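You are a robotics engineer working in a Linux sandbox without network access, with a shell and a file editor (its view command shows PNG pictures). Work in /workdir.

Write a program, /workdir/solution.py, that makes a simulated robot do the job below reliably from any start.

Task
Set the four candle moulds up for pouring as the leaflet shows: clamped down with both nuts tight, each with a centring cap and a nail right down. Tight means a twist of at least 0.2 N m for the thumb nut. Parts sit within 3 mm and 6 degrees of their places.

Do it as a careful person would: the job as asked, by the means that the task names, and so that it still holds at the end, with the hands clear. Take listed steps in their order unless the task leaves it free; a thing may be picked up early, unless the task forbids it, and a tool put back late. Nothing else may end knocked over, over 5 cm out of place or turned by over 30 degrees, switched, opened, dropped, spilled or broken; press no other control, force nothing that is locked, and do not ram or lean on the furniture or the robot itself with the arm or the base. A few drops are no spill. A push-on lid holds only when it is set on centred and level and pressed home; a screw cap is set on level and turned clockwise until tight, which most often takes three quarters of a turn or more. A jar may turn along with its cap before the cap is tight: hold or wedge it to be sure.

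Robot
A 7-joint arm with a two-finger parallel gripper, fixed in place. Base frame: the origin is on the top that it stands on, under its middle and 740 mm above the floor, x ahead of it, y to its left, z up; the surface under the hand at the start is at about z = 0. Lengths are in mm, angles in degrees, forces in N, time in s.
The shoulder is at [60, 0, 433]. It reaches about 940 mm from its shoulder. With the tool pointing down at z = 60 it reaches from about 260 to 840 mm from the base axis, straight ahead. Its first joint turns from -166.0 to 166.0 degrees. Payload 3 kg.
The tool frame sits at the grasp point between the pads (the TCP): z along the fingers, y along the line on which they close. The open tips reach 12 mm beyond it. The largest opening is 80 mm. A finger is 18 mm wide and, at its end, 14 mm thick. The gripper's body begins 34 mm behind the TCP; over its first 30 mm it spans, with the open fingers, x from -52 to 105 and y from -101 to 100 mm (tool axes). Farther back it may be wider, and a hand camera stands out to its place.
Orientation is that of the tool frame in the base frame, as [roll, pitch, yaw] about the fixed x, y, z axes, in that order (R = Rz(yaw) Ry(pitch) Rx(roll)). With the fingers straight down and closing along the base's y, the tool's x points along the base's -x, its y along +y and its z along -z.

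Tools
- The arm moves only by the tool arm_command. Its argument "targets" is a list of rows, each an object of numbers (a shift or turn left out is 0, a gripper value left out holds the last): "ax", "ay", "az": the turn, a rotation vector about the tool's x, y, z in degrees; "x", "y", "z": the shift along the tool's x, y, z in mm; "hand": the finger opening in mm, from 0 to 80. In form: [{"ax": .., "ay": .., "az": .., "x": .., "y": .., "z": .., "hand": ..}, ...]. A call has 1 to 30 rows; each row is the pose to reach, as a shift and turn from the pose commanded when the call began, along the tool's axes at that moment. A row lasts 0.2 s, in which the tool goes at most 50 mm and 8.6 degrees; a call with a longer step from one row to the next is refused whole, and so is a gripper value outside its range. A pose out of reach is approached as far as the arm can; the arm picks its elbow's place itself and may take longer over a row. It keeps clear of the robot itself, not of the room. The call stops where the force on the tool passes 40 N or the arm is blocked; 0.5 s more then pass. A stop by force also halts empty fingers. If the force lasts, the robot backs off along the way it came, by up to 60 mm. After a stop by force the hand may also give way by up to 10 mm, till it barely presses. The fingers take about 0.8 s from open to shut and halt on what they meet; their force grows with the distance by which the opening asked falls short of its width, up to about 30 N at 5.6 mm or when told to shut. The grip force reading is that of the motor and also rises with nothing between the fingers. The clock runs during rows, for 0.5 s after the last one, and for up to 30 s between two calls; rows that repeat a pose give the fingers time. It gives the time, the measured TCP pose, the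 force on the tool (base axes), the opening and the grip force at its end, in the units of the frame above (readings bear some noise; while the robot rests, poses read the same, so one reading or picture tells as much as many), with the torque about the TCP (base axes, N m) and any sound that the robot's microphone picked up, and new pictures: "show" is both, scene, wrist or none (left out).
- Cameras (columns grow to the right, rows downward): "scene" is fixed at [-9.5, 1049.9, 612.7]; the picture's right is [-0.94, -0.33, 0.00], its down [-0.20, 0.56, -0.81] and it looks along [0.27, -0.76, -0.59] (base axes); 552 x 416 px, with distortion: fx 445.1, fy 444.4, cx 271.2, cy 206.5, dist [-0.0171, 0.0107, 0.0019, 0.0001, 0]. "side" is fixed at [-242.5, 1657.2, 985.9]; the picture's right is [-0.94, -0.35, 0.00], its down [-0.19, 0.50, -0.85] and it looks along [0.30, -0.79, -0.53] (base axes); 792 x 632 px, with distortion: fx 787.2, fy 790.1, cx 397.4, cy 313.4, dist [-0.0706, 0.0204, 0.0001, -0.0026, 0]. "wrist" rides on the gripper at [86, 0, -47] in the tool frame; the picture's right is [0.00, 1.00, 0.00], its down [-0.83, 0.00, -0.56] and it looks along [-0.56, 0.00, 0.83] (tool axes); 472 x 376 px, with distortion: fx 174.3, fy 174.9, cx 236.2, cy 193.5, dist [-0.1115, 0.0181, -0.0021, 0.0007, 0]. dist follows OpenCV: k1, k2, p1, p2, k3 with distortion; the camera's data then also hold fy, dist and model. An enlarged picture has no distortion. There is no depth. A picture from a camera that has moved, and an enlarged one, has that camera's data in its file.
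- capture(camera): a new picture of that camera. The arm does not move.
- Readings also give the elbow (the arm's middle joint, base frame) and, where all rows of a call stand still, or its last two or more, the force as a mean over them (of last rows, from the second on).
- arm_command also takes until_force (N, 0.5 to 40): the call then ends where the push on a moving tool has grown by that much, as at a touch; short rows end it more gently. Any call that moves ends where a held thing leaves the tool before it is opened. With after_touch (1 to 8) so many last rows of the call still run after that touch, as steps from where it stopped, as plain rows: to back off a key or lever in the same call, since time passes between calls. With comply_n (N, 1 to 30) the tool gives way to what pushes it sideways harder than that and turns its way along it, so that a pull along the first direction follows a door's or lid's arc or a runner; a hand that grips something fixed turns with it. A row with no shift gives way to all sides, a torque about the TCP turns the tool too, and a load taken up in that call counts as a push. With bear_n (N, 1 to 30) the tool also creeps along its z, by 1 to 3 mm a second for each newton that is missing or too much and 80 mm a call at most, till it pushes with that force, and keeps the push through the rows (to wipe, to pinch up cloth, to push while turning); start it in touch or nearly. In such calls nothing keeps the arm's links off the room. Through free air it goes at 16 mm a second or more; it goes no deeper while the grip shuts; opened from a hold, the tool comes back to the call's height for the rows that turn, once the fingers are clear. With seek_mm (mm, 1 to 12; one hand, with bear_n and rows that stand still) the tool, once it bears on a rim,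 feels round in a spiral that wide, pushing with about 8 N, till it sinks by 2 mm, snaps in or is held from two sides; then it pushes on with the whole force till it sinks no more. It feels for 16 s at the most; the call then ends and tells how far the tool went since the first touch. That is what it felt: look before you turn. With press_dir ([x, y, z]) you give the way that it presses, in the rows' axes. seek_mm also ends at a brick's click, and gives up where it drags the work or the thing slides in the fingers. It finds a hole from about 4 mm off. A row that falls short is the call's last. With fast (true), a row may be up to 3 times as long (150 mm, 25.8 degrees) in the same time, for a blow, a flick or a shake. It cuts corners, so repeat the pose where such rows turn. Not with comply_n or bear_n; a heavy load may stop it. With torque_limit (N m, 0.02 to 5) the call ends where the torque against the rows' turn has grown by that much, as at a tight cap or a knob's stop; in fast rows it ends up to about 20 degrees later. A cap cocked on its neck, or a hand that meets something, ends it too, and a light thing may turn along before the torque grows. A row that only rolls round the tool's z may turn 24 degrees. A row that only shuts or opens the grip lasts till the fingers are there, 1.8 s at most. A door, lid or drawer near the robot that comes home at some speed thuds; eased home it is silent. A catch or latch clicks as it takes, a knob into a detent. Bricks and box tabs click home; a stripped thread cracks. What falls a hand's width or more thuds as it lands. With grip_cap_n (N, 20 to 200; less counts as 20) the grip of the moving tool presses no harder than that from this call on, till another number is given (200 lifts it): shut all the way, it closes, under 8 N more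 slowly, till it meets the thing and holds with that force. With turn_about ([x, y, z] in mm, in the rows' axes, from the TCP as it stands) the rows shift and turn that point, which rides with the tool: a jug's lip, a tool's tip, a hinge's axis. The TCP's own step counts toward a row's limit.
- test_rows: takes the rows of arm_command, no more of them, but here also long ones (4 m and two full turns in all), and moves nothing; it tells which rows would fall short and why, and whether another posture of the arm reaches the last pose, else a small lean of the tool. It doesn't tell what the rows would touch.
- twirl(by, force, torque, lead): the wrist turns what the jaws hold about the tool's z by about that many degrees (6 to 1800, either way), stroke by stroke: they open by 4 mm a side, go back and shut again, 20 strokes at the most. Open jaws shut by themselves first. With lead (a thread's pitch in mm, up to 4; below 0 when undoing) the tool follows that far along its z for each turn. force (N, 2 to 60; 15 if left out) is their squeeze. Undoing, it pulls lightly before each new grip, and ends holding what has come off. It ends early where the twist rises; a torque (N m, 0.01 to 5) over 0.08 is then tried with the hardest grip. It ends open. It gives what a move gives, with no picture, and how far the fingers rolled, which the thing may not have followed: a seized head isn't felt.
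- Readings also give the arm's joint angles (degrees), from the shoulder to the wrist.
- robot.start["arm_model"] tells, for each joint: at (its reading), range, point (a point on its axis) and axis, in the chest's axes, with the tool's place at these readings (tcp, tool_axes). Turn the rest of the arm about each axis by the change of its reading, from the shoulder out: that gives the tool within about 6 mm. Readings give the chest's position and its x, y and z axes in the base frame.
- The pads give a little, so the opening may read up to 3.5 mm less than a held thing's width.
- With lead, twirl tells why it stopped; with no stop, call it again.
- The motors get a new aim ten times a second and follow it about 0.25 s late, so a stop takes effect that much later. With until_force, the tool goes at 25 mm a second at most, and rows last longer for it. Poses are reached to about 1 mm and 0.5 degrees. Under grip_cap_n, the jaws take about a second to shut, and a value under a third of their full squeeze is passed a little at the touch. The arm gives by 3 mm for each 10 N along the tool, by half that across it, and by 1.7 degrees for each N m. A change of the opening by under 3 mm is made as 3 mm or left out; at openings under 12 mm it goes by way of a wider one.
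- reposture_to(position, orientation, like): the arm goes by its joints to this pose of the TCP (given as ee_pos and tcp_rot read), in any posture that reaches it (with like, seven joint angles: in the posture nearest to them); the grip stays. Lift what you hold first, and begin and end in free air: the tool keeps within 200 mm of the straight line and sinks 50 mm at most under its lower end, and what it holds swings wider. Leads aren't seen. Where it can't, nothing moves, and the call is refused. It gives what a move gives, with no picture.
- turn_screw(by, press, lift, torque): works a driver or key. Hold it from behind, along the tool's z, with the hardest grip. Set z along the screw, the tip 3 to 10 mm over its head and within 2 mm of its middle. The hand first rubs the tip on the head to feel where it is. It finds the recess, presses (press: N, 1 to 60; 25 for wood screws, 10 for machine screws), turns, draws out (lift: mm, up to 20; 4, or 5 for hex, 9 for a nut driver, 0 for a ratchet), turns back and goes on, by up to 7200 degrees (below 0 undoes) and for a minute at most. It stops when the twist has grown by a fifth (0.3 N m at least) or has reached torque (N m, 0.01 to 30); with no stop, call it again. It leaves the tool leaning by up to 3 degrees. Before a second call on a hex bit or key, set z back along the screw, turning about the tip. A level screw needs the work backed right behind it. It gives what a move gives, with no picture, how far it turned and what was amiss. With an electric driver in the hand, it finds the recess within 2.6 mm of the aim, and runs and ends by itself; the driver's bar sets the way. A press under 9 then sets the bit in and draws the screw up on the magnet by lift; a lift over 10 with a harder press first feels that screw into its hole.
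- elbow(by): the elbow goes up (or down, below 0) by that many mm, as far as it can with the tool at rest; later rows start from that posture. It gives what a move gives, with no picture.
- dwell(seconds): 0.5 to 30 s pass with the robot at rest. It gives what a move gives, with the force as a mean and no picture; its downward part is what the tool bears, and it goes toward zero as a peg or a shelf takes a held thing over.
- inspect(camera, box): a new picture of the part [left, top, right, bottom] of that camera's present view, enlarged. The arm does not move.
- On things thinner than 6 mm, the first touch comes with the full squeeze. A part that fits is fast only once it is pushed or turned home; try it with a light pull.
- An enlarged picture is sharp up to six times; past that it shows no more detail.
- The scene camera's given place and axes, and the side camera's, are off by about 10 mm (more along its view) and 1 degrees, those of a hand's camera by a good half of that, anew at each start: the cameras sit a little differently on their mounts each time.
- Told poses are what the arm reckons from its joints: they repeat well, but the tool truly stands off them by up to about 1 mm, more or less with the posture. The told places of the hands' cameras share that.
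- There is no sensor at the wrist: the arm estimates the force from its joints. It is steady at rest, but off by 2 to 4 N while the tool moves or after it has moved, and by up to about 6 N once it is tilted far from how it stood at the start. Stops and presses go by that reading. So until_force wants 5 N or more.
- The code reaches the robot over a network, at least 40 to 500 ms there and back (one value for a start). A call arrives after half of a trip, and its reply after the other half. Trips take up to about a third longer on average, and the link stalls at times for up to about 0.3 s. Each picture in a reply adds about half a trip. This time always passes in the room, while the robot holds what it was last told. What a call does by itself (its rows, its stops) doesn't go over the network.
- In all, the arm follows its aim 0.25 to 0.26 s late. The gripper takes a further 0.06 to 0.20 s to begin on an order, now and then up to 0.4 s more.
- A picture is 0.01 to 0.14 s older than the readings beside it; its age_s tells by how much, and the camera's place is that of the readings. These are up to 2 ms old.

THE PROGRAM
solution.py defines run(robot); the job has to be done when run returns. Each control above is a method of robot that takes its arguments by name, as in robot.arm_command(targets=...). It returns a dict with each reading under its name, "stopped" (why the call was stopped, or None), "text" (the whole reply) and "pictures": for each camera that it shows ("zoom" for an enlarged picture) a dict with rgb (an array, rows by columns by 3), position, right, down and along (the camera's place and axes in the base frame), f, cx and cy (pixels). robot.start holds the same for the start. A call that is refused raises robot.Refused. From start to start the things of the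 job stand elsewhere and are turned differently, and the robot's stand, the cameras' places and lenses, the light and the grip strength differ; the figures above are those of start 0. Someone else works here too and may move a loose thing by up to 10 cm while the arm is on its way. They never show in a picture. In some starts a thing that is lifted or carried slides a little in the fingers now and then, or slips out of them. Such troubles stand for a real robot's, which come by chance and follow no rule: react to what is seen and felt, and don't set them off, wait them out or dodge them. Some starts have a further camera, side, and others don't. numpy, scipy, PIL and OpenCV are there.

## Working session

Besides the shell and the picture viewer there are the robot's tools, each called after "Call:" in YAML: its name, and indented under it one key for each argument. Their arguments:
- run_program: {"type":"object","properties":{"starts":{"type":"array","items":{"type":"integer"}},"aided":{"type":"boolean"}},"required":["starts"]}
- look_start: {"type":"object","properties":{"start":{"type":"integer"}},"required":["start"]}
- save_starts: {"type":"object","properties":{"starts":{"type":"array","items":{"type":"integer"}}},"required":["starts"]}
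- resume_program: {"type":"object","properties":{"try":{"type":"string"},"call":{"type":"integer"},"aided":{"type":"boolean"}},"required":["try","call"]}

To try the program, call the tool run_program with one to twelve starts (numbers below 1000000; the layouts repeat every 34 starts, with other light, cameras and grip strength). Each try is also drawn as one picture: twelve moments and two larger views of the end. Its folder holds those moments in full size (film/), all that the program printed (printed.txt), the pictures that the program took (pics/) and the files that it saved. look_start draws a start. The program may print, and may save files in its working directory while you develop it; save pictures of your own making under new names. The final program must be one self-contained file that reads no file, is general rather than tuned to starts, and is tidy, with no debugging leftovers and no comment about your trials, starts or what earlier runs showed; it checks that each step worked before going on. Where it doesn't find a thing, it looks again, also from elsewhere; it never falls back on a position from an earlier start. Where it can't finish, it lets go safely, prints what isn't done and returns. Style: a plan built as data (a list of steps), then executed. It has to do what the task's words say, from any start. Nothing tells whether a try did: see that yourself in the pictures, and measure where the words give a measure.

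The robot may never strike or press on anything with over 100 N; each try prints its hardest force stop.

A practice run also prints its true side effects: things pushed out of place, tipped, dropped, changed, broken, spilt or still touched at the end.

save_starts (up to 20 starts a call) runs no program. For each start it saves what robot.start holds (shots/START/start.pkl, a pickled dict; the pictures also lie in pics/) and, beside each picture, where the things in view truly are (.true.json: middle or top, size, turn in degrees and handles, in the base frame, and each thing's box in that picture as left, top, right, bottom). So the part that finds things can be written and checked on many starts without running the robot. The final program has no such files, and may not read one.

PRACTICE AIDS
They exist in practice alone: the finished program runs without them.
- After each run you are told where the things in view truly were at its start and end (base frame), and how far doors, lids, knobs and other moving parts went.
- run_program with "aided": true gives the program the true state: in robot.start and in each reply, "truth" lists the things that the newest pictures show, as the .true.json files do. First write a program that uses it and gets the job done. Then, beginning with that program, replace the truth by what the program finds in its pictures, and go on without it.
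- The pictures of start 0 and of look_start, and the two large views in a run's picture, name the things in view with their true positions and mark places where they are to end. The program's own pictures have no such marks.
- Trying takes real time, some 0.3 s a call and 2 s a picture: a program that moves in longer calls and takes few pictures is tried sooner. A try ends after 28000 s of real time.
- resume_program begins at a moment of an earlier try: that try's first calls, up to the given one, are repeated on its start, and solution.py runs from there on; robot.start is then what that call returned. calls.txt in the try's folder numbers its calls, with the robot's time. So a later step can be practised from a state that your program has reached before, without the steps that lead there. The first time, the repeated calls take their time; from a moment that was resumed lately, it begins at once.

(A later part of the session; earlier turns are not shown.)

```bash
cd /workdir && wc -l src/*.py && cat src/s0_head.py src/s1_geometry.py src/s2_shapes.py
```

```text
   27 src/s0_head.py
  263 src/s1_geometry.py
   90 src/s2_shapes.py
  323 src/s3_vision.py
  106 src/s4_kinematics.py
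  231 src/s5_planning.py
  127 src/s6_arm.py
  317 src/s7_bench.py
  408 src/s8_job.py
 1892 total
"""Sets four candle moulds up for pouring, in the order that the leaflet shows.

The parts are found by fitting their edges to the wrist camera's pictures. Each is gripped in a way
that the arm can reach and that clears the things around, measured again in the hand, lowered by
touch and checked. Lengths are in mm, angles in degrees, forces in N.
"""
import heapq
from contextlib import suppress
from copy import copy
from functools import cached_property, reduce
from itertools import cycle, groupby
from typing import NamedTuple

import cv2
import numpy as np
from numpy.linalg import inv, norm
from scipy.optimize import least_squares
from scipy.spatial import cKDTree
from scipy.spatial.transform import Rotation


class Setback(Exception):
    """An attempt failed in a way that a fresh look and another try may mend."""


class NoWay(Setback):
    """The arm can't make a move; it hasn't begun it."""
# ---------------------------------------------------------------------------------------- geometry

UP = np.array([0.0, 0.0, 1.0])


def pose(rotation, position):
    T = np.eye(4)
    T[:3, :3], T[:3, 3] = rotation, position
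    return T


def motion(v):
    """The transform (or a stack of them) for a shift and a rotation vector, six numbers in all."""
    v = np.asarray(v, float)
    T = np.tile(np.eye(4), v.shape[:-1] + (1, 1))
    T[..., :3, :3] = Rotation.from_rotvec(v[..., 3:], degrees=True).as_matrix()
    T[..., :3, 3] = v[..., :3]
    return T


def motion_of(T):
    return np.r_[T[:3, 3], Rotation.from_matrix(T[:3, :3]).as_rotvec(degrees=True)]


def at(x=0.0, y=0.0, z=0.0, yaw=0.0):
    return motion([x, y, z, 0, 0, yaw])


def pitched(angle):
    return motion([0, 0, 0, 0, angle, 0])


def raised(T, by):
    return at(z=by) @ T


def apply(T, points):
    return np.asarray(points, float) @ T[:3, :3].T + T[:3, 3]


def unit(v):
    return v / np.maximum(norm(v, axis=-1, keepdims=True), 1e-12)


def wrapped(angle, period=360):
    return (angle + period / 2) % period - period / 2


def heading(v):
    return np.degrees(np.arctan2(v[1], v[0]))


def yaw_of(T):
    return heading(T[:3, 0])


def tilt_of(T):
    return np.degrees(np.arccos(np.clip(T[2, 2], -1, 1)))


def flattened(T, z=0):
    return at(*T[:2, 3], z, yaw_of(T))


def grid(*axes):
    return np.stack(np.meshgrid(*axes, indexing="ij"), -1).reshape(-1, len(axes)).astype(float)


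def spread(half, step):
    """Evenly spaced values from -half to half, zero among them, at most a step apart."""
    return np.linspace(-half, half, 2 * int(np.ceil(half / step)) + 1)


class Prism:
    """An upright cylinder (size: radius) or block (size: half sides) with holes (x, y, radius)."""

    def __init__(self, z0, z1, size, centre=(0, 0), holes=()):
        self.z0, self.z1, self.size, self.holes = z0, z1, size, list(holes)
        self.centre = np.array(centre, float)
        self.round = np.isscalar(size)

    def distance(self, points):
        x, y, z = points.T
        dx, dy = x - self.centre[0], y - self.centre[1]
        if self.round:
            d = np.hypot(dx, dy) - self.size
        else:
            d = np.maximum(abs(dx) - self.size[0], abs(dy) - self.size[1])
        for hx, hy, radius in self.holes:
            d = np.maximum(d, radius - np.hypot(x - hx, y - hy))
        return np.maximum(d, np.maximum(self.z0 - z, z - self.z1))

    def crossed(self, points, rays, length):
        """How much material lies on each of these rays."""
        def slab(k, low, high):
            a, b = (low - points[:, k]) / rays[:, k], (high - points[:, k]) / rays[:, k]
            return np.minimum(a, b), np.maximum(a, b)

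        def disc(centre, radius):
            q = points[:, :2] - centre
            a, b = (rays[:, :2] ** 2).sum(1), (q * rays[:, :2]).sum(1)
            root = np.sqrt(np.maximum(b * b - a * ((q * q).sum(1) - radius ** 2), 0))
            return (-b - root) / a, (-b + root) / a

        if self.round:
            spans = [disc(self.centre, self.size)]
        else:
            spans = [slab(k, c - h, c + h) for k, (c, h) in enumerate(zip(self.centre, self.size))]
        enter, leave = 0, length
        for a, b in spans + [slab(2, self.z0, self.z1)]:
            enter, leave = np.maximum(enter, a), np.minimum(leave, b)
        inside = np.maximum(leave - enter, 0)
        for x, y, radius in self.holes if inside.any() else ():
            a, b = disc((x, y), radius)
            inside -= np.maximum(np.minimum(leave, b) - np.maximum(enter, a), 0)
        return inside

    def outline(self, step, least=16):
        """Points and directions along the edges of the cross-section."""
        points, tangents = [], []
        for x, y, radius in self.holes + ([(*self.centre, self.size)] if self.round else []):
            n = max(least, int(2 * np.pi * radius / step))
            a = (np.arange(n) + 0.5) * 2 * np.pi / n
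            points.append(np.c_[x + radius * np.cos(a), y + radius * np.sin(a)])
            tangents.append(np.c_[-np.sin(a), np.cos(a)])
        if not self.round:
            corners = self.centre + np.array([[1, 1], [-1, 1], [-1, -1], [1, -1]]) * self.size
            for a, b in zip(corners, np.roll(corners, -1, 0)):
                n = max(2, int(norm(b - a) / step))
                points.append(a + np.outer((np.arange(n) + 0.5) / n, b - a))
                tangents.append(np.tile(unit(b - a), (n, 1)))
        return np.vstack(points), np.vstack(tangents)

    def skin(self, step):
        """Points all over the sides and the top."""
        rim = self.outline(step, least=6)[0]
        levels = np.linspace(self.z0, self.z1, int((self.z1 - self.z0) / (2 * step)) + 2)
        hx, hy = np.broadcast_to(self.size, 2)
        top = grid(self.centre[0] + spread(hx, 2 * step), self.centre[1] + spread(hy, 2 * step),
                   [self.z1])
        sides = [np.c_[rim, np.full(len(rim), z)] for z in levels]
        return np.vstack(sides + [top[self.distance(top) < 0.01]])


class Shape:
    """A solid made of prisms, with points a step apart along its sharp outer edges."""

    def __init__(self, step, *prisms):
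        self.step, self.prisms = step, prisms
        points, tangents = [], []
        for prism in prisms:
            rim, along = prism.outline(step)
            for z in (prism.z0, prism.z1):
                points.append(np.c_[rim, np.full(len(rim), z)])
                tangents.append(np.c_[along, np.zeros(len(rim))])
        points, tangents = np.vstack(points), np.vstack(tangents)
        across = np.cross(tangents, UP)
        filled = sum(self.distance(points + 0.05 * (a * across + b * UP)) < 0
                     for a in (-1, 1) for b in (-1, 1))
        self.points, self.tangents = points[filled == 1], tangents[filled == 1]
        self.skin = np.vstack([prism.skin(max(step, 4)) for prism in prisms])
        self.middle = UP * (self.skin[:, 2].min() + self.skin[:, 2].max()) / 2
        self.radius = norm(self.skin - self.middle, axis=1).max()

    def distance(self, points):
        return reduce(np.minimum, (prism.distance(points) for prism in self.prisms))

    def resting(self, turn):
        """The pose in which, turned so, it stands on z = 0 with its middle over the origin."""
        x, y, _ = apply(turn, self.middle)
        return at(-x, -y, -apply(turn, self.skin)[:, 2].min()) @ turn

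    def hides(self, points, eye):
        length = norm(eye - points, axis=1)
        rays = unit(eye - points + 1e-6)
        hidden = norm(np.cross(self.middle - points, rays), axis=1) < self.radius + 1
        if hidden.any():
            near = points[hidden], rays[hidden], length[hidden]
            hidden[hidden] = sum(prism.crossed(*near) for prism in self.prisms) > 0.2
        return hidden

    def edges(self, eye):
        """The sharp edges, and the outlines that the round sides have from this eye."""
        points, tangents = [self.points], [self.tangents]
        for prism in self.prisms:
            to_eye = eye[:2] - prism.centre
            n = int((prism.z1 - prism.z0) / self.step)
            if prism.round and n and norm(to_eye) > 1.1 * prism.size:
                levels = prism.z0 + (np.arange(n) + 0.5) / n * (prism.z1 - prism.z0)
                for side in (-1, 1):
                    a = np.radians(heading(to_eye)) + side * np.arccos(prism.size / norm(to_eye))
                    foot = prism.centre + prism.size * np.array([np.cos(a), np.sin(a)])
                    points.append(np.c_[np.tile(foot, (n, 1)), levels])
                    tangents.append(np.tile(UP, (n, 1)))
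        return np.vstack(points), np.vstack(tangents)


class Body:
    """A shape at a pose in the base frame."""

    def __init__(self, shape, T):
        self.shape, self.T = shape, T

    @property
    def middle(self):
        return apply(self.T, self.shape.middle)

    @property
    def skin(self):
        return apply(self.T, self.shape.skin)

    def moved(self, change):
        return Body(self.shape, change @ self.T)

    def distance(self, points):
        return self.shape.distance(apply(inv(self.T), points))

    def overlaps(self, other, depth=2):
        if self.shape is other.shape and norm(self.middle - other.middle) < self.shape.radius / 2:
            return True
        return other.distance(np.vstack([self.skin, (self.skin + self.middle) / 2])).min() < -depth


def around(bodies, margin):
    """Points that enclose these bodies with a margin."""
    points = np.vstack([body.skin[::5] for body in bodies])
    return (points[:, None] + margin * np.vstack([np.eye(3), -np.eye(3)])).reshape(-1, 3)


def clearance(bodies, points):
    """How far each point is from these bodies and from the bench."""
    return reduce(np.minimum, (body.distance(points) for body in bodies), points[:, 2])


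def settled(body, bodies):
    """The nearby pose in which a lying rod rests lowest on these bodies."""
    frame, steps = at(*body.middle, heading(body.T[:, 2])), spread(8, 0.5)
    poses = frame @ motion(grid([0], [0], steps, [0], steps, [0])) @ inv(frame) @ body.T
    points = body.shape.skin @ poses[:, :3, :3].transpose(0, 2, 1) + poses[:, None, :3, 3]
    near = [other for other in bodies if other.distance(body.skin).min() < 15]
    gaps = clearance(near, points.reshape(-1, 3)).reshape(len(poses), -1).min(1)
    return poses[np.argmax(gaps > -0.2)]


def square(centre, half, step, levels=(0,)):
    return grid(centre[0] + spread(half, step), centre[1] + spread(half, step), levels)


def footings(bodies, centre, half, step):
    """Spots in a square round the centre where a thing may lie: on the bench or on a flat body."""
    levels = {round(body.T[2, 3] + prism.z1) for body in bodies if tilt_of(body.T) < 3
              for prism in body.shape.prisms if not prism.round and min(prism.size) > 20}
    spots = square(centre, half, step, [0, *levels])
    return spots[(clearance(bodies, spots - UP) < 0) & (clearance(bodies, spots + 2 * UP) > 0)]


def perches(bodies, centre, half, step, reach):
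    """Spots in a square round the centre where a thing may have come to rest on these bodies."""
    cloud, spots = np.vstack([body.skin for body in bodies]), square(centre, half, step)
    for level in (40, 75):
        tree = cKDTree(cloud[cloud[:, 2] > level - 10, :2])
        spots[tree.query(spots[:, :2], distance_upper_bound=reach)[0] < reach, 2] = level
    return spots[spots[:, 2] > 0]
# ------------------------------------------------------------------------------- the things' shapes

RECESSES = [(x, y) for x in (-37, 37) for y in (-37, 37)]
STUDS = [(-90, 0), (90, 0)]
SLEEVES = [(x, -46) for x in (-67.5, -22.5, 22.5, 67.5)]
BOARD_TOP = 9


def tube(z0, z1, radius, bore, centre=(0, 0)):
    return Prism(z0, z1, radius, centre, [(*centre, bore)])


def block(xs, ys, zs):
    return Prism(*zs, (np.ptp(xs) / 2, np.ptp(ys) / 2), (np.mean(xs), np.mean(ys)))


PLATE = Shape(4, Prism(0, 10, (110, 75)),
              Prism(10, 21, (110, 75), holes=[(*c, 26.75) for c in RECESSES]),
              *[Prism(21, 85, 3.8, c) for c in STUDS], *[Prism(85, 86, 3, c) for c in STUDS])
MOULD = Shape(3, Prism(0, 1.4, 24.6), tube(1.4, 52, 26, 18.9), tube(52, 66.5, 22.5, 18.9),
              tube(66.5, 68, 21, 18.9))
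CLAMP = Shape(4, Prism(0, 6, (105, 70), holes=[(*c, 23.5) for c in RECESSES]
                       + [(*c, 4.9) for c in STUDS]), Prism(6, 31, 8.9), Prism(31, 32, 7.7))
NUT = Shape(1.5, tube(0, 1, 8, 5.3), tube(1, 5, 8, 4.3), tube(5, 16, 13.3, 4.3))
CAP = Shape(2.5, tube(0, 7, 26, 23), tube(7, 11, 26, 20.5),
            Prism(7, 10.2, (21, 3.8), holes=[(0, 0, 4)]), tube(7, 20, 7.5, 2.2),
            tube(20, 23, 7.5, 5.2))
NAIL_HEAD = Shape(1, Prism(98.5, 100, 4.3))
NAIL = Shape(3, Prism(0, 98.5, 1.95), *NAIL_HEAD.prisms)
BOARD = Shape(6, Prism(0, BOARD_TOP, (115, 140)))
RACK = Shape(4, *BOARD.prisms, *[tube(BOARD_TOP, 39, 9, 2.6, c) for c in SLEEVES])
LEAFLET = Shape(8, Prism(0, 2, (210, 148)))
STAND = Shape(6, block((-200, 148), (-136, 216), (64, 100)))


def gripper(opening):
    """The fingers and the hand's body in the tool frame."""
    inner = opening / 2
    fingers = [block((-half, half), (side * (inner + a), side * (inner + b)), zs)
               for side in (-1, 1) for half, a, b, zs in
               ((9, 0, 14.5, (-6, 12)), (10.5, 5, 22, (-16, -6)), (10.5, 5, 26.5, (-34, -16)))]
    return fingers + [block((-20, 20), (-101, 101), (-50, -34)),
                      block((-25, 25), (-102, 102), (-75, -50)),
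                      block((-32, 32), (-104, 104), (-120, -75))]


HAND_FITTINGS = [block((-52, -20), (-21, 21), (-92, -47)), block((78, 108), (-17, 17), (-60, -43)),
                 block((78, 120), (-17, 17), (-88, -55)), block((25, 90), (-8, 8), (-112, -70))]
HAND = Shape(30, *gripper(50), *HAND_FITTINGS)


class Kind(NamedTuple):
    """A sort of part."""

    name: str
    shape: Shape
    number: int
    holds: list  # Where the pads may take it: height, width, and how much higher they may sit.
    entry: float  # How deep its seat guides it.
    tilts: tuple  # How it may lie when it has fallen over.
    keyed: bool = False  # Whether it has a long axis to be lined up.
    drops: tuple = (0,)  # How far above its seat it may be let go.
    slide: float = 0  # How far the fingers may draw it over the ground.
    give: float = 0  # The share of its width by which the fingers may squash it.
    side: float = 90  # The tilt from which, let go, it comes to rest on its side.
    leeway: tuple = (2.5, 2)  # How far beside and above its seat it may be seen once let go.

    def rests(self, tilts, step):
        """Its poses on the ground at these tilts, turned so that its rim goes round by steps."""
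        step = np.degrees(1.5 * step / self.shape.radius)
        return [at(yaw=yaw) @ self.shape.resting(pitched(tilt)) for tilt in tilts
                for yaw in np.arange(0, 180 if self.keyed and not tilt % 180 else 360,
                                     step / max(np.sin(np.radians(tilt)), self.keyed, 0.001))]


CLAMPS = Kind("clamp plate", CLAMP, 1, [(19, 18, 4)], 24, (6, 15), keyed=True)
MOULDS = Kind("mould", MOULD, 4, [(62.5, 44.5, 3), (42, 51.5, 1)], 11, (90, 180, 12), give=0.2)
CAPS = Kind("cap", CAP, 4, [(21.5, 14.5, 4.5), (6, 51.5, 8)], 7, (15, 147, 180, 90),
            keyed=True, slide=26)
NUTS = Kind("nut", NUT, 2, [(12.5, 25, 6), (8, 25, 7)], 11, (14, 32, 50, 70, 90, 180),
            side=106, leeway=(9, 8))
NAILS = Kind("nail", NAIL, 4, [(86.5, 3.7, 1), (83, 3.7, 11)], 80, (89, 82, 74, 66, 56, 45, 18, 9),
             drops=(6, 10, 14, 25, 40), leeway=(6, 16))
KINDS = [CLAMPS, MOULDS, CAPS, NAILS, NUTS]


class Part(Body):
    def __init__(self, kind, T):
        super().__init__(kind.shape, T)
        self.kind = kind
```

```bash
cd /workdir && cat src/s3_vision.py
```

```text
# ------------------------------------------------------------------------------------------ vision

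DIRECTIONS = 16
GRAIN = 0.19  # Maps of distances count in steps of this many pixels, so that each takes one byte.


class Camera:
    """A lens, and how far the camera truly sits off its told place."""

    def __init__(self, picture):
        self.matrix = np.array([[picture["f"], 0, picture["cx"] - 0.5],
                                [0, picture.get("fy", picture["f"]), picture["cy"] - 0.5],
                                [0, 0, 1]])
        self.distortion = np.array(picture.get("dist", np.zeros(5)), float)
        self.size = np.array(picture["rgb"].shape[1::-1])
        self.error = np.eye(4)

    def box_round(self, points):
        """The part of the picture that holds these points, given in the camera's frame."""
        slopes = points[:, :2] / np.maximum(points[:, 2:], 1)
        slopes *= np.minimum(1, 2 / np.maximum(norm(slopes, axis=1, keepdims=True), 1e-9))
        pixels = cv2.projectPoints(np.c_[slopes, np.ones(len(slopes))], np.zeros(3), np.zeros(3),
                                   self.matrix, self.distortion)[0][:, 0]
        low, high = np.clip([pixels.min(0), pixels.max(0)], 0, self.size)
        size = np.maximum(high - low, self.size / 6)
        low = np.clip((low + high - size) / 2, 0, self.size - size)
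        return [int(v) for v in np.r_[low, low + size]]


def told_pose(picture):
    axes = np.array([picture["right"], picture["down"], picture["along"]]).T
    return pose(Rotation.from_matrix(axes).as_matrix(), picture["position"])


def visible_edges(group, eye, screens=(), most=None):
    """The points and directions of the group's edges that nothing hides from the eye."""
    points, tangents = [], []
    for body in group:
        p, t = body.shape.edges(apply(inv(body.T), eye))
        points.append(apply(body.T, p))
        tangents.append(t @ body.T[:3, :3].T)
    points, tangents = np.vstack(points), np.vstack(tangents)
    keep = np.arange(0, len(points), max(1, len(points) // most) if most else 1)
    for body in [*group, *screens]:
        local = inv(body.T)
        keep = keep[~body.shape.hides(apply(local, points[keep]), apply(local, eye))]
    return points[keep], tangents[keep]


def peaks(rated, places, apart, most):
    """The indices of the best rated places, no two of them nearer than apart."""
    rated, found = np.array(rated, float), []
    while len(found) < most and np.isfinite(rated).any():
        found.append(rated.argmax())
        rated[norm(places - places[found[-1]], axis=1) < apart] = -np.inf
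    return found


def distances_to(masks):
    maps = (cv2.distanceTransform(np.uint8(mask == 0), cv2.DIST_L2, 3) for mask in masks)
    return np.array([np.uint8(np.minimum(layer, 255 * GRAIN) / GRAIN + 0.5) for layer in maps])


class View:
    """A picture without distortion, with the bodies (the hand) that stood in front of the lens."""

    def __init__(self, picture, camera, screens=()):
        lens = Camera(picture)
        self.rgb = np.ascontiguousarray(picture["rgb"], np.uint8)
        if lens.distortion.any():
            self.rgb = cv2.undistort(self.rgb, lens.matrix, lens.distortion)
        self.matrix, self.size = lens.matrix, lens.size
        self.told, self.camera, self.screens = told_pose(picture), camera, list(screens)
        self.smooth = cv2.GaussianBlur(self.rgb.astype(np.float32), (0, 0), 0.8)

    @property
    def T(self):
        return self.told @ self.camera.error

    @property
    def eye(self):
        return self.T[:3, 3]

    @cached_property
    def edge_distance(self):
        """For each direction and pixel, how far the nearest edge of that direction is."""
        tones = 32 * np.sqrt(self.smooth + 30)
        gx, gy = (cv2.Scharr(tones, cv2.CV_32F, *order) for order in ((1, 0), (0, 1)))
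        xx, xy, yy = (gx * gx).mean(2), (gx * gy).mean(2), (gy * gy).mean(2)
        across, strength = np.arctan2(2 * xy, xx - yy) / 2, np.sqrt(xx + yy)
        least = max(50, 4 * np.percentile(strength, 25))
        edges = cv2.Canny((strength * np.cos(across)).astype(np.int16),
                          (strength * np.sin(across)).astype(np.int16), least, 1.6 * least,
                          L2gradient=True) > 0
        sector = (across / np.pi + 0.5) * DIRECTIONS
        return distances_to(edges & (abs(wrapped(sector - k, DIRECTIONS)) < 1.4)
                            for k in range(DIRECTIONS))

    def without(self, bodies):
        """This view less the edges that these bodies account for."""
        points, tangents = self.edges_of(bodies)
        ends = points[:, None] + tangents[:, None] * [[-3], [3]]
        strokes = np.int32(np.rint(self.project(ends)[0]))
        sectors, masks = self.sectors(points, tangents), np.uint8(self.edge_distance == 0)
        for k, mask in enumerate(masks):
            alike = abs(wrapped(sectors - k, DIRECTIONS)) < 3
            cv2.polylines(mask, list(strokes[alike]), False, 0, 4)
        view = copy(self)
        view.edge_distance = distances_to(masks)
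        return view

    def project(self, points):
        """Pixels of these points, and the pixels per mm there."""
        T = self.T
        q = (points - T[:3, 3]) @ (T[:3, :3] @ self.matrix.T)
        depth = np.maximum(q[..., 2], 1e-3)
        return q[..., :2] / depth[..., None], self.matrix[0, 0] / depth

    def shows(self, pixels, margin=3):
        return ((pixels >= margin) & (pixels < self.size - 1 - margin)).all(-1)

    def slopes(self, points, tangents):
        return unit(self.project(points + 0.1 * tangents)[0] - self.project(points)[0])

    def edges_of(self, group, others=(), most=None):
        """The points and directions of the group's edges that can be seen in this view."""
        points, tangents = visible_edges(group, self.eye, [*self.screens, *others], most)
        shown = self.shows(self.project(points)[0])
        return points[shown], tangents[shown]

    def sectors(self, points, tangents):
        dx, dy = np.moveaxis(self.slopes(points, tangents), -1, 0)
        return np.rint(np.arctan2(dy, dx) / np.pi * DIRECTIONS).astype(int) % DIRECTIONS

    def agreement(self, points, tangents, slack):
        """For each point, from 0 to 1, whether an edge of its direction lies within slack mm."""
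        pixels, scale = self.project(points)
        column, row = np.moveaxis(np.rint(np.clip(pixels, 0, self.size - 1)).astype(int), -1, 0)
        gap = GRAIN * self.edge_distance[self.sectors(points, tangents), row, column]
        return np.maximum(1 - (gap / (1.8 + slack * scale)) ** 2, 0) * self.shows(pixels)

    def rewards(self, slack):
        """For each direction and pixel, how much nearer than by chance an edge lies."""
        table = np.float32(np.maximum(1 - (GRAIN * np.arange(256) / slack) ** 2, 0))
        maps = np.array([table[layer] for layer in self.edge_distance])
        for layer in maps:
            layer -= 0.7 * cv2.blur(layer, (int(10 * slack),) * 2)
        maps[:, [0, -1]] = maps[:, :, [0, -1]] = 0
        return maps

    def scan(self, group, rests, spots, step, rated):
        """Raises rated, for each rest and spot, to how well the group's edges fit there."""
        pixels, scale = self.project(spots)
        shown = self.shows(pixels)
        if not shown.any():
            return
        maps = self.rewards(1.5 + 0.7 * step * np.median(scale[shown]))
        to_pixels = self.T[:3, :3] @ self.matrix.T
        tiles = (spots - spots[shown].min(0)) // (40 * step)
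        for tile in np.unique(tiles[shown], axis=0):
            here = np.flatnonzero(shown & (tiles == tile).all(1))
            middle = spots[here].mean(0)
            shifts = np.float32((spots[here] - middle) @ to_pixels).T[:, None]
            for k, rest in enumerate(rests):
                bodies = [body.moved(at(*middle) @ rest) for body in group]
                points, tangents = visible_edges(bodies, self.eye, most=140)
                u, v, depth = np.float32((points - self.eye) @ to_pixels).T[..., None] + shifts
                column, row = (np.int32(np.clip(a / np.maximum(depth, 1) + 0.5, 0, int(n) - 1))
                               for a, n in zip((u, v), self.size))
                fits = maps[self.sectors(points, tangents)[:, None], row, column].mean(0)
                rated[k, here] = np.maximum(rated[k, here], fits)

    def snap(self, points, tangents, reach):
        """The picture's edges within reach mm of these: the points, pixels, normals and scales."""
        pixels, scale = self.project(points)
        normals = self.slopes(points, tangents)[:, ::-1] * [1, -1]
        reach = np.minimum(1.5 + reach * scale, 30)
        steps = spread(np.ceil(reach.max()) + 1, 0.5)
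        lines = (pixels[:, None] + normals[:, None] * steps[:, None]).astype(np.float32)
        profile = cv2.remap(self.smooth, lines, None, cv2.INTER_CUBIC,
                            borderMode=cv2.BORDER_REPLICATE)
        slope, steps = norm(profile[:, 2:] - profile[:, :-2], axis=2), steps[2:-2]
        a, b, c = slope[:, :-2], slope[:, 1:-1], slope[:, 2:]
        nearness = np.maximum(1 - (steps / (1.2 * reach[:, None])) ** 2, 0)
        merit = ((b >= a) & (b > c) & (b > 4)) * np.sqrt(b) * nearness
        best = np.arange(len(points)), merit.argmax(1)
        a, b, c, found = a[best], b[best], c[best], merit[best] > 0
        offset = steps[best[1]] + 0.25 * (a - c) / np.minimum(a - 2 * b + c, -1e-6)
        pixels = pixels + normals * offset[:, None]
        return points[found], pixels[found], normals[found], scale[found]


def ratings(views, group, changes, slack, others=(), most=None):
    """For each of these changes of the group's pose, the share of its edges that are seen there."""
    total, count = np.zeros(len(changes)), 0
    turns = changes[:, :3, :3].transpose(0, 2, 1)
    for view in views:
        points, tangents = view.edges_of(group, others, most)
        count += len(points)
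        for first in range(0, len(changes), 200) if len(points) else ():
            batch = slice(first, first + 200)
            moved = points @ turns[batch] + changes[batch, None, :3, 3]
            total[batch] += view.agreement(moved, tangents @ turns[batch], slack).sum(1)
    return total / (count + 6)


def support(views, group, others=()):
    return ratings(views, group, np.eye(4)[None], 0.2, others)[0]


def refine(views, group, frame, play, reach, others=()):
    """The change of the group's pose that lays its edges on the pictures'.

    play tells how far it is likely to be off along and about the frame's axes; 0 holds it fixed.
    """
    play, x = np.asarray(play, float), np.zeros(6)
    reaches = np.geomspace(max(reach, 0.3), 0.3, 4 + int(reach))
    for reach in [*reaches, 0.25]:
        change = frame @ motion(x * play) @ inv(frame)
        origin, axes = (change @ frame)[:3, 3], frame[:3, :3]
        rows, misses = [np.zeros((0, 6))], [np.zeros(0)]
        for view in views:
            points, tangents = view.edges_of([body.moved(change) for body in group], others)
            if len(points):
                points, pixels, normals, scale = view.snap(points, tangents, reach)
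                normals = normals / (0.4 + 0.35 * reach * scale[:, None])
                here = view.project(points)[0]
                shifts = [*axes.T, *(np.radians(np.cross(a, points - origin)) for a in axes.T)]
                rows.append(np.transpose([((view.project(points + 0.01 * s)[0] - here)
                                           * normals).sum(1) for s in shifts]) * 100 * play)
                misses.append(((pixels - here) * normals).sum(1))
        rows, misses, step = np.vstack(rows), np.concatenate(misses), np.zeros(6)
        trust = 30 / max(len(misses), 30)
        for _ in range(6):
            weighted = rows.T * trust / (1 + (misses - rows @ step) ** 2)
            step = np.linalg.solve(weighted @ rows + np.eye(6), weighted @ misses - x)
        x += step
    return frame @ motion(x * play) @ inv(frame)


def locate(views, group, frame, spans, play, others=(), step=1.5, tries=3):
    """The best change within spans (along and about the frame's axes), and its support."""
    size = max(norm(body.middle - frame[:3, 3]) + 0.7 * body.shape.radius for body in group)
    steps = [step] * 3 + [np.degrees(step / size)] * 3
    offsets = grid(*[spread(span, s) for span, s in zip(spans, steps)])
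    changes = frame @ motion(offsets) @ inv(frame)
    rated = ratings(views, group, changes, 0.7 * step, others, most=250)
    results = []
    for start in changes[peaks(rated, offsets / steps, 1.9, tries)]:
        moved = [body.moved(start) for body in group]
        change = refine(views, moved, start @ frame, play, step, others) @ start
        results.append((change, support(views, [body.moved(change) for body in group], others)))
    return max(results, key=lambda result: result[1])


def best_fits(rated, rests, spots, step, most):
    """The ratings and poses that stand out in a scan."""
    best, rated = rated.argmax(0), rated.max(0)
    places = np.c_[spots / step, 4 * np.array(rests)[best, :3, 2]]
    return [(rated[k], at(*spots[k]) @ rests[best[k]])
            for k in peaks(rated, places, 4, most) if rated[k] > 0]


def sightings(views, group, rests, spots, step, others=(), most=8, rise=0):
    """The likeliest poses of the group in these rests near these spots, best supported first.

    rise tells how far above or below the spots it may be.
    """
    found, total = [], np.zeros((len(rests), len(spots)), np.float16)
    for eye, tiles in groupby(views if rests else (), lambda view: tuple(view.eye.round())):
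        scan = np.zeros_like(total)
        for view in tiles:
            view.scan(group, rests, spots, step, scan)
        found += [(*fit, eye) for fit in best_fits(scan, rests, spots, step, most)]
        total += scan
    if len({eye for *_, eye in found}) > 1:
        found += [(1 + rating, T, found[-1][2])
                  for rating, T in best_fits(total, rests, spots, step, most // 2)]
        most += most // 2
    if not found:
        return []
    rated, poses, eyes = map(np.array, zip(*found))
    middles = np.array([apply(T, group[0].shape.middle) for T in poses])
    turn = min(np.degrees(step / group[0].shape.radius), 8)
    results = []
    for k in peaks(rated, np.c_[middles / step, 4 * poses[:, :3, 2]], 3, most):
        slides = motion(np.outer(spread(rise, step), np.r_[unit(eyes[k] - middles[k]), 0, 0, 0]))
        shares = ratings(views, [body.moved(poses[k]) for body in group], slides, step, most=100)
        slide = slides[shares.argmax()]
        T = slide @ poses[k]
        tip = turn * (1 < tilt_of(T) < 179)
        spans = [step, step, step * (tip > 0), 0, 0, turn]
        play = [step, step, 1 + (rise + tip) / 2, tip, tip, turn]
        change, share = locate(views, [body.moved(T) for body in group], slide @ at(*middles[k]),
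                               spans, play, others, step / 2, tries=1)
        results.append((share, change @ T))
    return sorted(results, key=lambda result: -result[0])


def calibrate(camera, plate, sights, others):
    """Fits the camera's error and the plate's place together.

    sights are views of the plate from all sides, each with the pose at which it shows the plate.
    """
    rounds = [(1.5, "linear"), *((reach, "cauchy") for reach in (4, 3, 2, 1.5, 1, 0.6, 0.4, 0.3))]
    for reach, loss in rounds:
        error, start, matches = camera.error, plate.T, []
        for view, T in sights:
            points, tangents = view.edges_of([Body(plate.shape, T)], others)
            if len(points):
                points, pixels, normals, scale = view.snap(points, tangents, reach)
                weights = normals / (0.3 + 0.3 * reach * scale[:, None])
                matches.append((view, apply(inv(T), points), pixels, weights))

        def misses(x):
            camera.error, plate.T = error @ motion(x[:6]), start @ at(x[6], x[7], 0, x[8])
            return np.concatenate(
                [((view.project(apply(plate.T, points))[0] - pixels) * weights).sum(1)
                 for view, points, pixels, weights in matches]
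                + [motion_of(camera.error) / [30, 30, 30, 3, 3, 3]] * 100)

        misses(least_squares(misses, np.zeros(9), loss=loss, max_nfev=12).x)
        sights = [(view, plate.T) for view, _ in sights]
```

```bash
cd /workdir && cat src/s7_bench.py
```

```text
# --------------------------------------------------------------------------------------- the bench

# Shares of a thing's edges that have to be seen where it is thought to be.
FAINT, POSSIBLE, LIKELY, SURE, CERTAIN = 0.35, 0.42, 0.5, 0.6, 0.68
ORIGIN = np.eye(4)


class Bench:
    """What is known of the things round the robot, and the looking that keeps it true."""

    def __init__(self, arm):
        self.arm = arm
        self.fixtures, self.boards, self.fences = [Body(STAND, ORIGIN)], [], []
        self.plate, self.fitted, self.loose = None, {}, []
        self.yard = None  # Spots among the kit and just before it, to set parts down on.
        self.search_sides = cycle([(-70, 70), (0, 150), (-130, 20), (-30, 110), (-100, 130)])

    @property
    def assembly(self):
        return [self.plate, *self.fitted.values()] if self.plate else []

    def bodies(self, *without):
        return [body for body in self.fixtures + self.boards + self.assembly + self.loose
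                if body not in without]

    def space(self, *without):
        return Space(self.bodies(*without) + self.fences, self.arm.jams)

    def stock(self, kind):
        return [part for part in self.loose if part.kind is kind]

    def missing(self, kind):
        parts = [*self.loose, *self.fitted.values(), self.arm.load]
        return kind.number - sum(part.kind is kind for part in parts if part)

    def free_spots(self, part):
        """A few level spots with room for a part, far from tall things and in easy reach."""
        bodies, cloud = self.bodies(part), self.space(part).cloud
        spots = np.vstack([self.yard, self.yard + BOARD_TOP * UP])
        rim = Prism(0, 1, part.shape.radius + 8).skin(8) * [1, 1, 0]
        for size, height in ((1, -1), (1, 2), (1.5, 14)):
            gaps = clearance(bodies, (spots[:, None] + size * rim + height * UP).reshape(-1, 3))
            spots = spots[(height * gaps.reshape(-1, len(rim)) > 0).all(1)]
        room = cKDTree(cloud[abs(cloud[:, 2] - 80) < 45, :2]).query(spots[:, :2])[0]
        ease = np.minimum(room, 160) - abs(norm((spots - SHOULDER)[:, :2], axis=1) - 450) / 4
        return spots[peaks(ease, spots, 90, 4)]

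    def travel(self, joints):
        if joints is None:
            raise NoWay("the arm can't get there")
        self.arm.rise()
        for stage in self.space().route(self.arm.joints, joints, self.arm.opening, self.arm.load):
            self.arm.swing(stage)

    def stand_over(self, point, distance, side):
        """Brings the camera over a point; side 0 has it look from the robot's side."""
        self.arm.rise()
        if not self.arm.load:
            self.arm.set_opening(80)
        sight_line = self.arm.mount[:3, 3] + distance * pitched(-20)[:3, 2]
        side += heading(SHOULDER - point)
        options = []
        for yaw, lean in grid(spread(165, 15), (0, 15, -15, 30, -30)):
            T = at(*point, side + yaw) @ FINGERS_DOWN @ pitched(lean) @ at(*-sight_line)
            options.append((abs(yaw) / 40 + abs(lean) / 20, [T], None))
        self.travel(self.space().cheapest(options, self.arm.opening, self.arm.joints)[1])

    def tour(self, point, distance, sides):
        """Stops the camera over a point at each of these sides that the arm can get to."""
        for side in sides:
            with suppress(NoWay):
                self.stand_over(point, distance, side)
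                yield

    def spot_plate(self):
        """Finds the cooling plate roughly, with whichever camera shows it."""
        spots = square(SHOULDER, 850, 7)
        spots = spots[abs(norm((spots - SHOULDER)[:, :2], axis=1) - 500) < 350]
        rests = [at(yaw=yaw) for yaw in range(0, 180, 6)]
        for name in sorted(self.arm.cameras):
            found = sightings([self.arm.glance(name)], [Body(PLATE, ORIGIN)], rests, spots, 7,
                              most=3, rise=15)
            if found and found[0][0] > 0.58:
                self.plate = Body(PLATE, flattened(found[0][1]))
                return
        self.arm.lift(50)
        raise Setback("no camera shows the cooling plate")

    def riders(self, base):
        """The plate or a board, with all that is on it."""
        parts = [part for part in self.loose if base.distance([part.middle * [1, 1, 0] + UP]) < 0]
        return (self.assembly if base is self.plate else [base]) + parts

    def shift(self, base, T):
        change = flattened(T) @ inv(base.T)
        for body in self.riders(base):
            body.T = change @ body.T

    def trace(self, base, views, half, rise=0):
        """Where these views show the plate or a board, within half of where it was, if they do."""
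        found = sightings(views, [body.moved(inv(base.T)) for body in self.riders(base)],
                          [at(yaw=yaw_of(base.T) + yaw) for yaw in spread(60, 3)],
                          square(base.middle, half, 5), 5, self.fixtures, most=4, rise=rise)
        return [T for share, T in found[:1] if share > POSSIBLE]

    def circle(self):
        """Takes the camera round, high over the plate, and stops at three sides."""
        for side in (-110, 0, 110):
            yield from self.tour(apply(self.plate.T, (side / 2, 0, 0)), 400, [side])

    def review(self):
        """Finds the plate and the boards again, as someone may have moved them."""
        bases = [self.plate, *self.boards]
        views = [[self.arm.look(around([base], 100)) for base in bases] for _ in self.circle()]
        for base, its_views in zip(bases, zip(*views)):
            for T in self.trace(base, its_views, 130):
                self.shift(base, T)

    def find_boards(self, views):
        self.boards = []
        for shape, period in ((RACK, 360), (BOARD, 180)):
            rests = [at(yaw=yaw) for yaw in range(0, period, 4)]
            spots = square(self.plate.middle, 360, 6)
            spots = spots[self.fixtures[0].distance(spots + 80 * UP) > 60]
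            found = [Body(shape, flattened(T)) for share, T in
                     sightings(views, [Body(shape, ORIGIN)], rests, spots, 6, self.bodies())
                     if share > POSSIBLE]
            found = [board for board in found if not any(map(board.overlaps, self.bodies()))]
            if not found:
                raise Setback("a board of parts wasn't found")
            self.boards.append(found[0])

    def fence_off(self, views):
        """Keeps the arm off the leaflet, the walls and whatever lies beyond the boards."""
        rack = self.boards[0].T
        corners = apply(inv(rack), np.vstack([board.skin for board in self.boards]))
        (left, front, _), (right, back, _) = corners.min(0), corners.max(0)
        self.yard = apply(rack, grid(np.arange(left + 40, right, 20),
                                     np.arange(front - 90, back, 20), [0]))
        lean = motion([0, 0, 0, 62, 0, 0])
        slope = Shape(8, block((left, right), (0, 300), (-1, 0)))
        beyond = [block((left - 300, right + 230), (back + 210, back + 220), (0, 900)),
                  block((right + 220, right + 230), (front - 500, back + 220), (0, 900)),
                  block((right + 100, right + 220), (front - 60, back), (0, 100)),
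                  block((left - 300, left - 110), (front, back), (0, 50))]
        self.fences = [Body(slope, rack @ at(y=back + 25) @ lean), Body(Shape(10, *beyond), rack)]
        rests = [at(yaw=yaw_of(rack) + yaw) @ LEAFLET.resting(lean) for yaw in spread(21, 3)]
        spots = apply(rack, grid(np.arange(left, right, 8), back + np.arange(30, 160, 8), [0]))
        self.fences += [Body(LEAFLET, T) for share, T in
                        sightings(views, [Body(LEAFLET, ORIGIN)], rests, spots, 8, most=4)[:1]
                        if share > CERTAIN]

    def align(self, sights, least):
        """Fits the wrist camera to these sights of the plate, and checks that they then agree."""
        calibrate(self.arm.camera, self.plate, sights, self.fixtures)
        if support([view for view, _ in sights], [self.plate], self.fixtures) < least:
            self.arm.camera.error = ORIGIN
            raise Setback("the pictures of the cooling plate don't agree")

    def map_out(self):
        """Finds the plate and the boards, fits the wrist camera, and gives views of the boards."""
        arm, wide, close, tiles = self.arm, [], [], []
        self.plate, self.boards, self.fences, self.loose = None, [], [], []
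        arm.lift(max(330 - arm.T[2, 3], 1))
        self.spot_plate()
        for _ in self.circle():
            wide.append(arm.enlarge([0, 0, *arm.camera.size]))
            close.append(arm.look(around([self.plate], 50)))
        sights = [(view, T) for view in close for T in self.trace(self.plate, [view], 80, rise=10)]
        if len(sights) < 2:
            raise Setback("the cooling plate isn't where it seemed to be")
        self.align(sights, SURE)
        self.find_boards(wide)
        self.fence_off(wide)
        for _ in self.tour(self.plate.T[:3, 3], 215, (120, 0, -120)):
            close.append(arm.look(around([self.plate], 10)))
        for board, sides in zip(self.boards, ((-70, 70), (70, -70))):
            for _ in self.tour(board.T[:3, 3], 330, sides):
                close.append(arm.look(around([self.plate], 10)))
                tiles += arm.look_closely(around([board], 35))
        self.align([(view, self.plate.T) for view in close], CERTAIN)
        for board in self.boards:
            change, share = locate(tiles, [board], board.T, [12, 12, 0, 0, 0, 3],
                                   [3, 3, 0, 0, 0, 1], self.fixtures, step=3)
            if share < FAINT:
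                raise Setback("a board of parts isn't where it seemed to be")
            board.T = change @ board.T
        return tiles

    def survey(self):
        """Finds the whole kit."""
        tiles = self.map_out()
        spots = np.vstack([footings(self.bodies(), board.middle, 190, 3) for board in self.boards])
        for kind in KINDS:
            self.take_stock(kind, tiles, spots, trusted=SURE)
            if sum(map(self.missing, KINDS[:KINDS.index(kind) + 1])) > 3:
                raise Setback("too many parts are missing from the boards")

    def part_at(self, kind, T):
        """A part as it is seen; a lying nail, whose shadow belies its height, is laid down."""
        if kind is NAILS and abs(tilt_of(T) - 90) < 9:
            T = settled(Body(NAIL, T), self.bodies())
        return Part(kind, T)

    def rating(self, part, views):
        """How well these views bear a part out.

        It should rest on something, and a nail mustn't be a stretch of some longer edge.
        """
        others = self.bodies(part)
        gap = clearance(others, part.skin).min()
        if gap < -4 or any(part.overlaps(other, 4) for other in others):
            return -1
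        share = support(views, [part], others)
        if part.kind is NAILS:
            slides = np.array([part.T @ at(z=by) @ inv(part.T) for by in (-50, 50)])
            head = ratings(views, [Body(NAIL_HEAD, part.T)], ORIGIN[None], 0.5, others + [part])[0]
            beyond = ratings(views, [part], slides, 0.2).max()
            share = min(0.08 + share, 0.45 + share - beyond, 0.2 + head)
        return share - 0.03 * np.clip(abs(gap) - 1.5, 0, 6)

    def candidates(self, kind, views, spots, step, tilts, least, guesses):
        """The parts that these views seem to show, with their ratings; the fullest fit is first."""
        model, others = Body(kind.shape, ORIGIN), self.bodies()
        bare = [view.without(others) for view in views]
        found = sightings(bare, [model], kind.rests(tilts, step), spots, step, others,
                          most=10 + 4 * self.missing(kind), rise=21 * any(tilts))
        poses = [*guesses, *(T for _, T in found)]
        if any(tilts):
            poses += [T @ at(*2 * kind.shape.middle) @ pitched(180) for T in poses]
        parts = []
        for T in poses:
            change, _ = locate(views, [model.moved(T)], T @ at(*kind.shape.middle),
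                               [2, 2, 6, 0, 0, 0], [2, 2, 2, 3, 3, 3 * kind.keyed], others, 2, 1)
            parts.append(self.part_at(kind, change @ T))
        shares = [self.rating(part, views) for part in parts]
        sizes = [sum(len(view.edges_of([part], others)[0]) for view in views) for part in parts]
        middles = np.array([part.middle for part in parts])
        best = peaks(shares * np.sqrt(sizes), middles, 0.7 * kind.shape.radius, 8)
        return [(shares[k], parts[k]) for k in best if shares[k] > least]

    def take_stock(self, kind, views, spots, guesses=(), trusted=1):
        """Searches these views for the missing parts of a kind: standing ones, then fallen ones.

        Each is examined from near by, unless it stands and is rated over trusted.
        """
        standing = [0]
        if kind is NAILS:
            standing = []
            guesses = [*guesses, *(self.boards[0].T @ at(*sleeve, BOARD_TOP) for sleeve in SLEEVES)]
        for tilts, least in ((standing, SURE), ([0, *kind.tilts], POSSIBLE)):
            found = self.candidates(kind, views, spots, 3, tilts, least, guesses)
            for share, part in found[:self.missing(kind) + 2]:
                if self.missing(kind) and not any(map(part.overlaps, self.loose)):
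                    plain = tilts is standing and share > trusted
                    self.loose += [part] if plain else self.examine(part)
            if not self.missing(kind):
                return

    def examine(self, part):
        """Looks at a supposed part from near by; gives it, as it lies, in a list if it is there."""
        kind, radius = part.kind, part.shape.radius
        views = [self.arm.look(around([part], 15 + radius / 3))
                 for _ in self.tour(part.middle, 170 + radius, (-100, 0, 100))]
        step = max(1.5, radius / 25)
        area = part.middle, 6 + radius / 2, step
        spots = np.vstack([square(*area, [part.skin[:, 2].min()]), footings(self.bodies(), *area)])
        found = self.candidates(kind, views, spots, step, [0, *kind.tilts], LIKELY, [part.T])
        return [part for _, part in found[:1]]

    def search(self, kind, guesses=()):
        """Looks for missing parts: where one was lost, over the kit, and then all round it."""
        places = [T[:3, 3] for T in (self.arm.clue, self.plate.T, *(b.T for b in self.boards))]
        places = [places[k] * [1, 1, 0] for k in peaks(-norm(places - places[0], axis=1),
                                                       np.array(places)[:, :2], 50, 4)]
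        for distance in (330, 430):
            sides = next(self.search_sides)
            for centre in places:
                views = [view for _ in self.tour(centre, distance, sides)
                         for view in self.arm.look_closely(square(centre, distance / 2, 50))]
                area = self.bodies(*self.fixtures), centre, 0.6 * distance, 3
                spots = np.vstack([footings(*area), perches(*area, 0.7 * kind.shape.radius)])
                self.take_stock(kind, views, spots, guesses)
                if not self.missing(kind):
                    return
            self.review()

    def sight(self, part):
        """Corrects a loose part's pose from where the hand is; forgets it if it is gone."""
        last, turn, fallen = part.T, np.degrees(2 / part.shape.radius), tilt_of(part.T) > 5
        tip = 5 if fallen and part.kind is not NAILS else 0.7
        turn *= fallen or part.kind.keyed
        view = self.arm.look(around([part], 12))
        change, share = locate([view], [part], at(*part.middle), [6, 6, 0, 0, 0, turn],
                               [3, 3, 0.3, tip, tip, turn], self.bodies(part))
        if share < LIKELY:
            self.review()
            if norm(motion_of(inv(last) @ part.T)) < 4:
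                self.loose.remove(part)
                self.arm.clue = last
            raise Setback(f"the {part.kind.name} isn't where it was")
        part.T = change @ part.T
        return change

    def sight_assembly(self, view, place):
        """Corrects the plate's pose from a view of a place on it; gives the change there."""
        views, others = [view], self.bodies(*self.assembly)
        for widen in (len(view.edges_of(self.assembly, others)[0]) < 60, True):
            if widen:
                views = [view, self.arm.look(around(self.assembly, 10))]
            change, share = locate(views, self.assembly, place, [4, 4, 0, 0, 0, 1],
                                   [2, 2, 1, 0, 0, 0.4], others)
            if share > POSSIBLE:
                self.shift(self.plate, change @ self.plate.T)
                return change
        self.review()
        raise Setback("the cooling plate isn't where it was")
```

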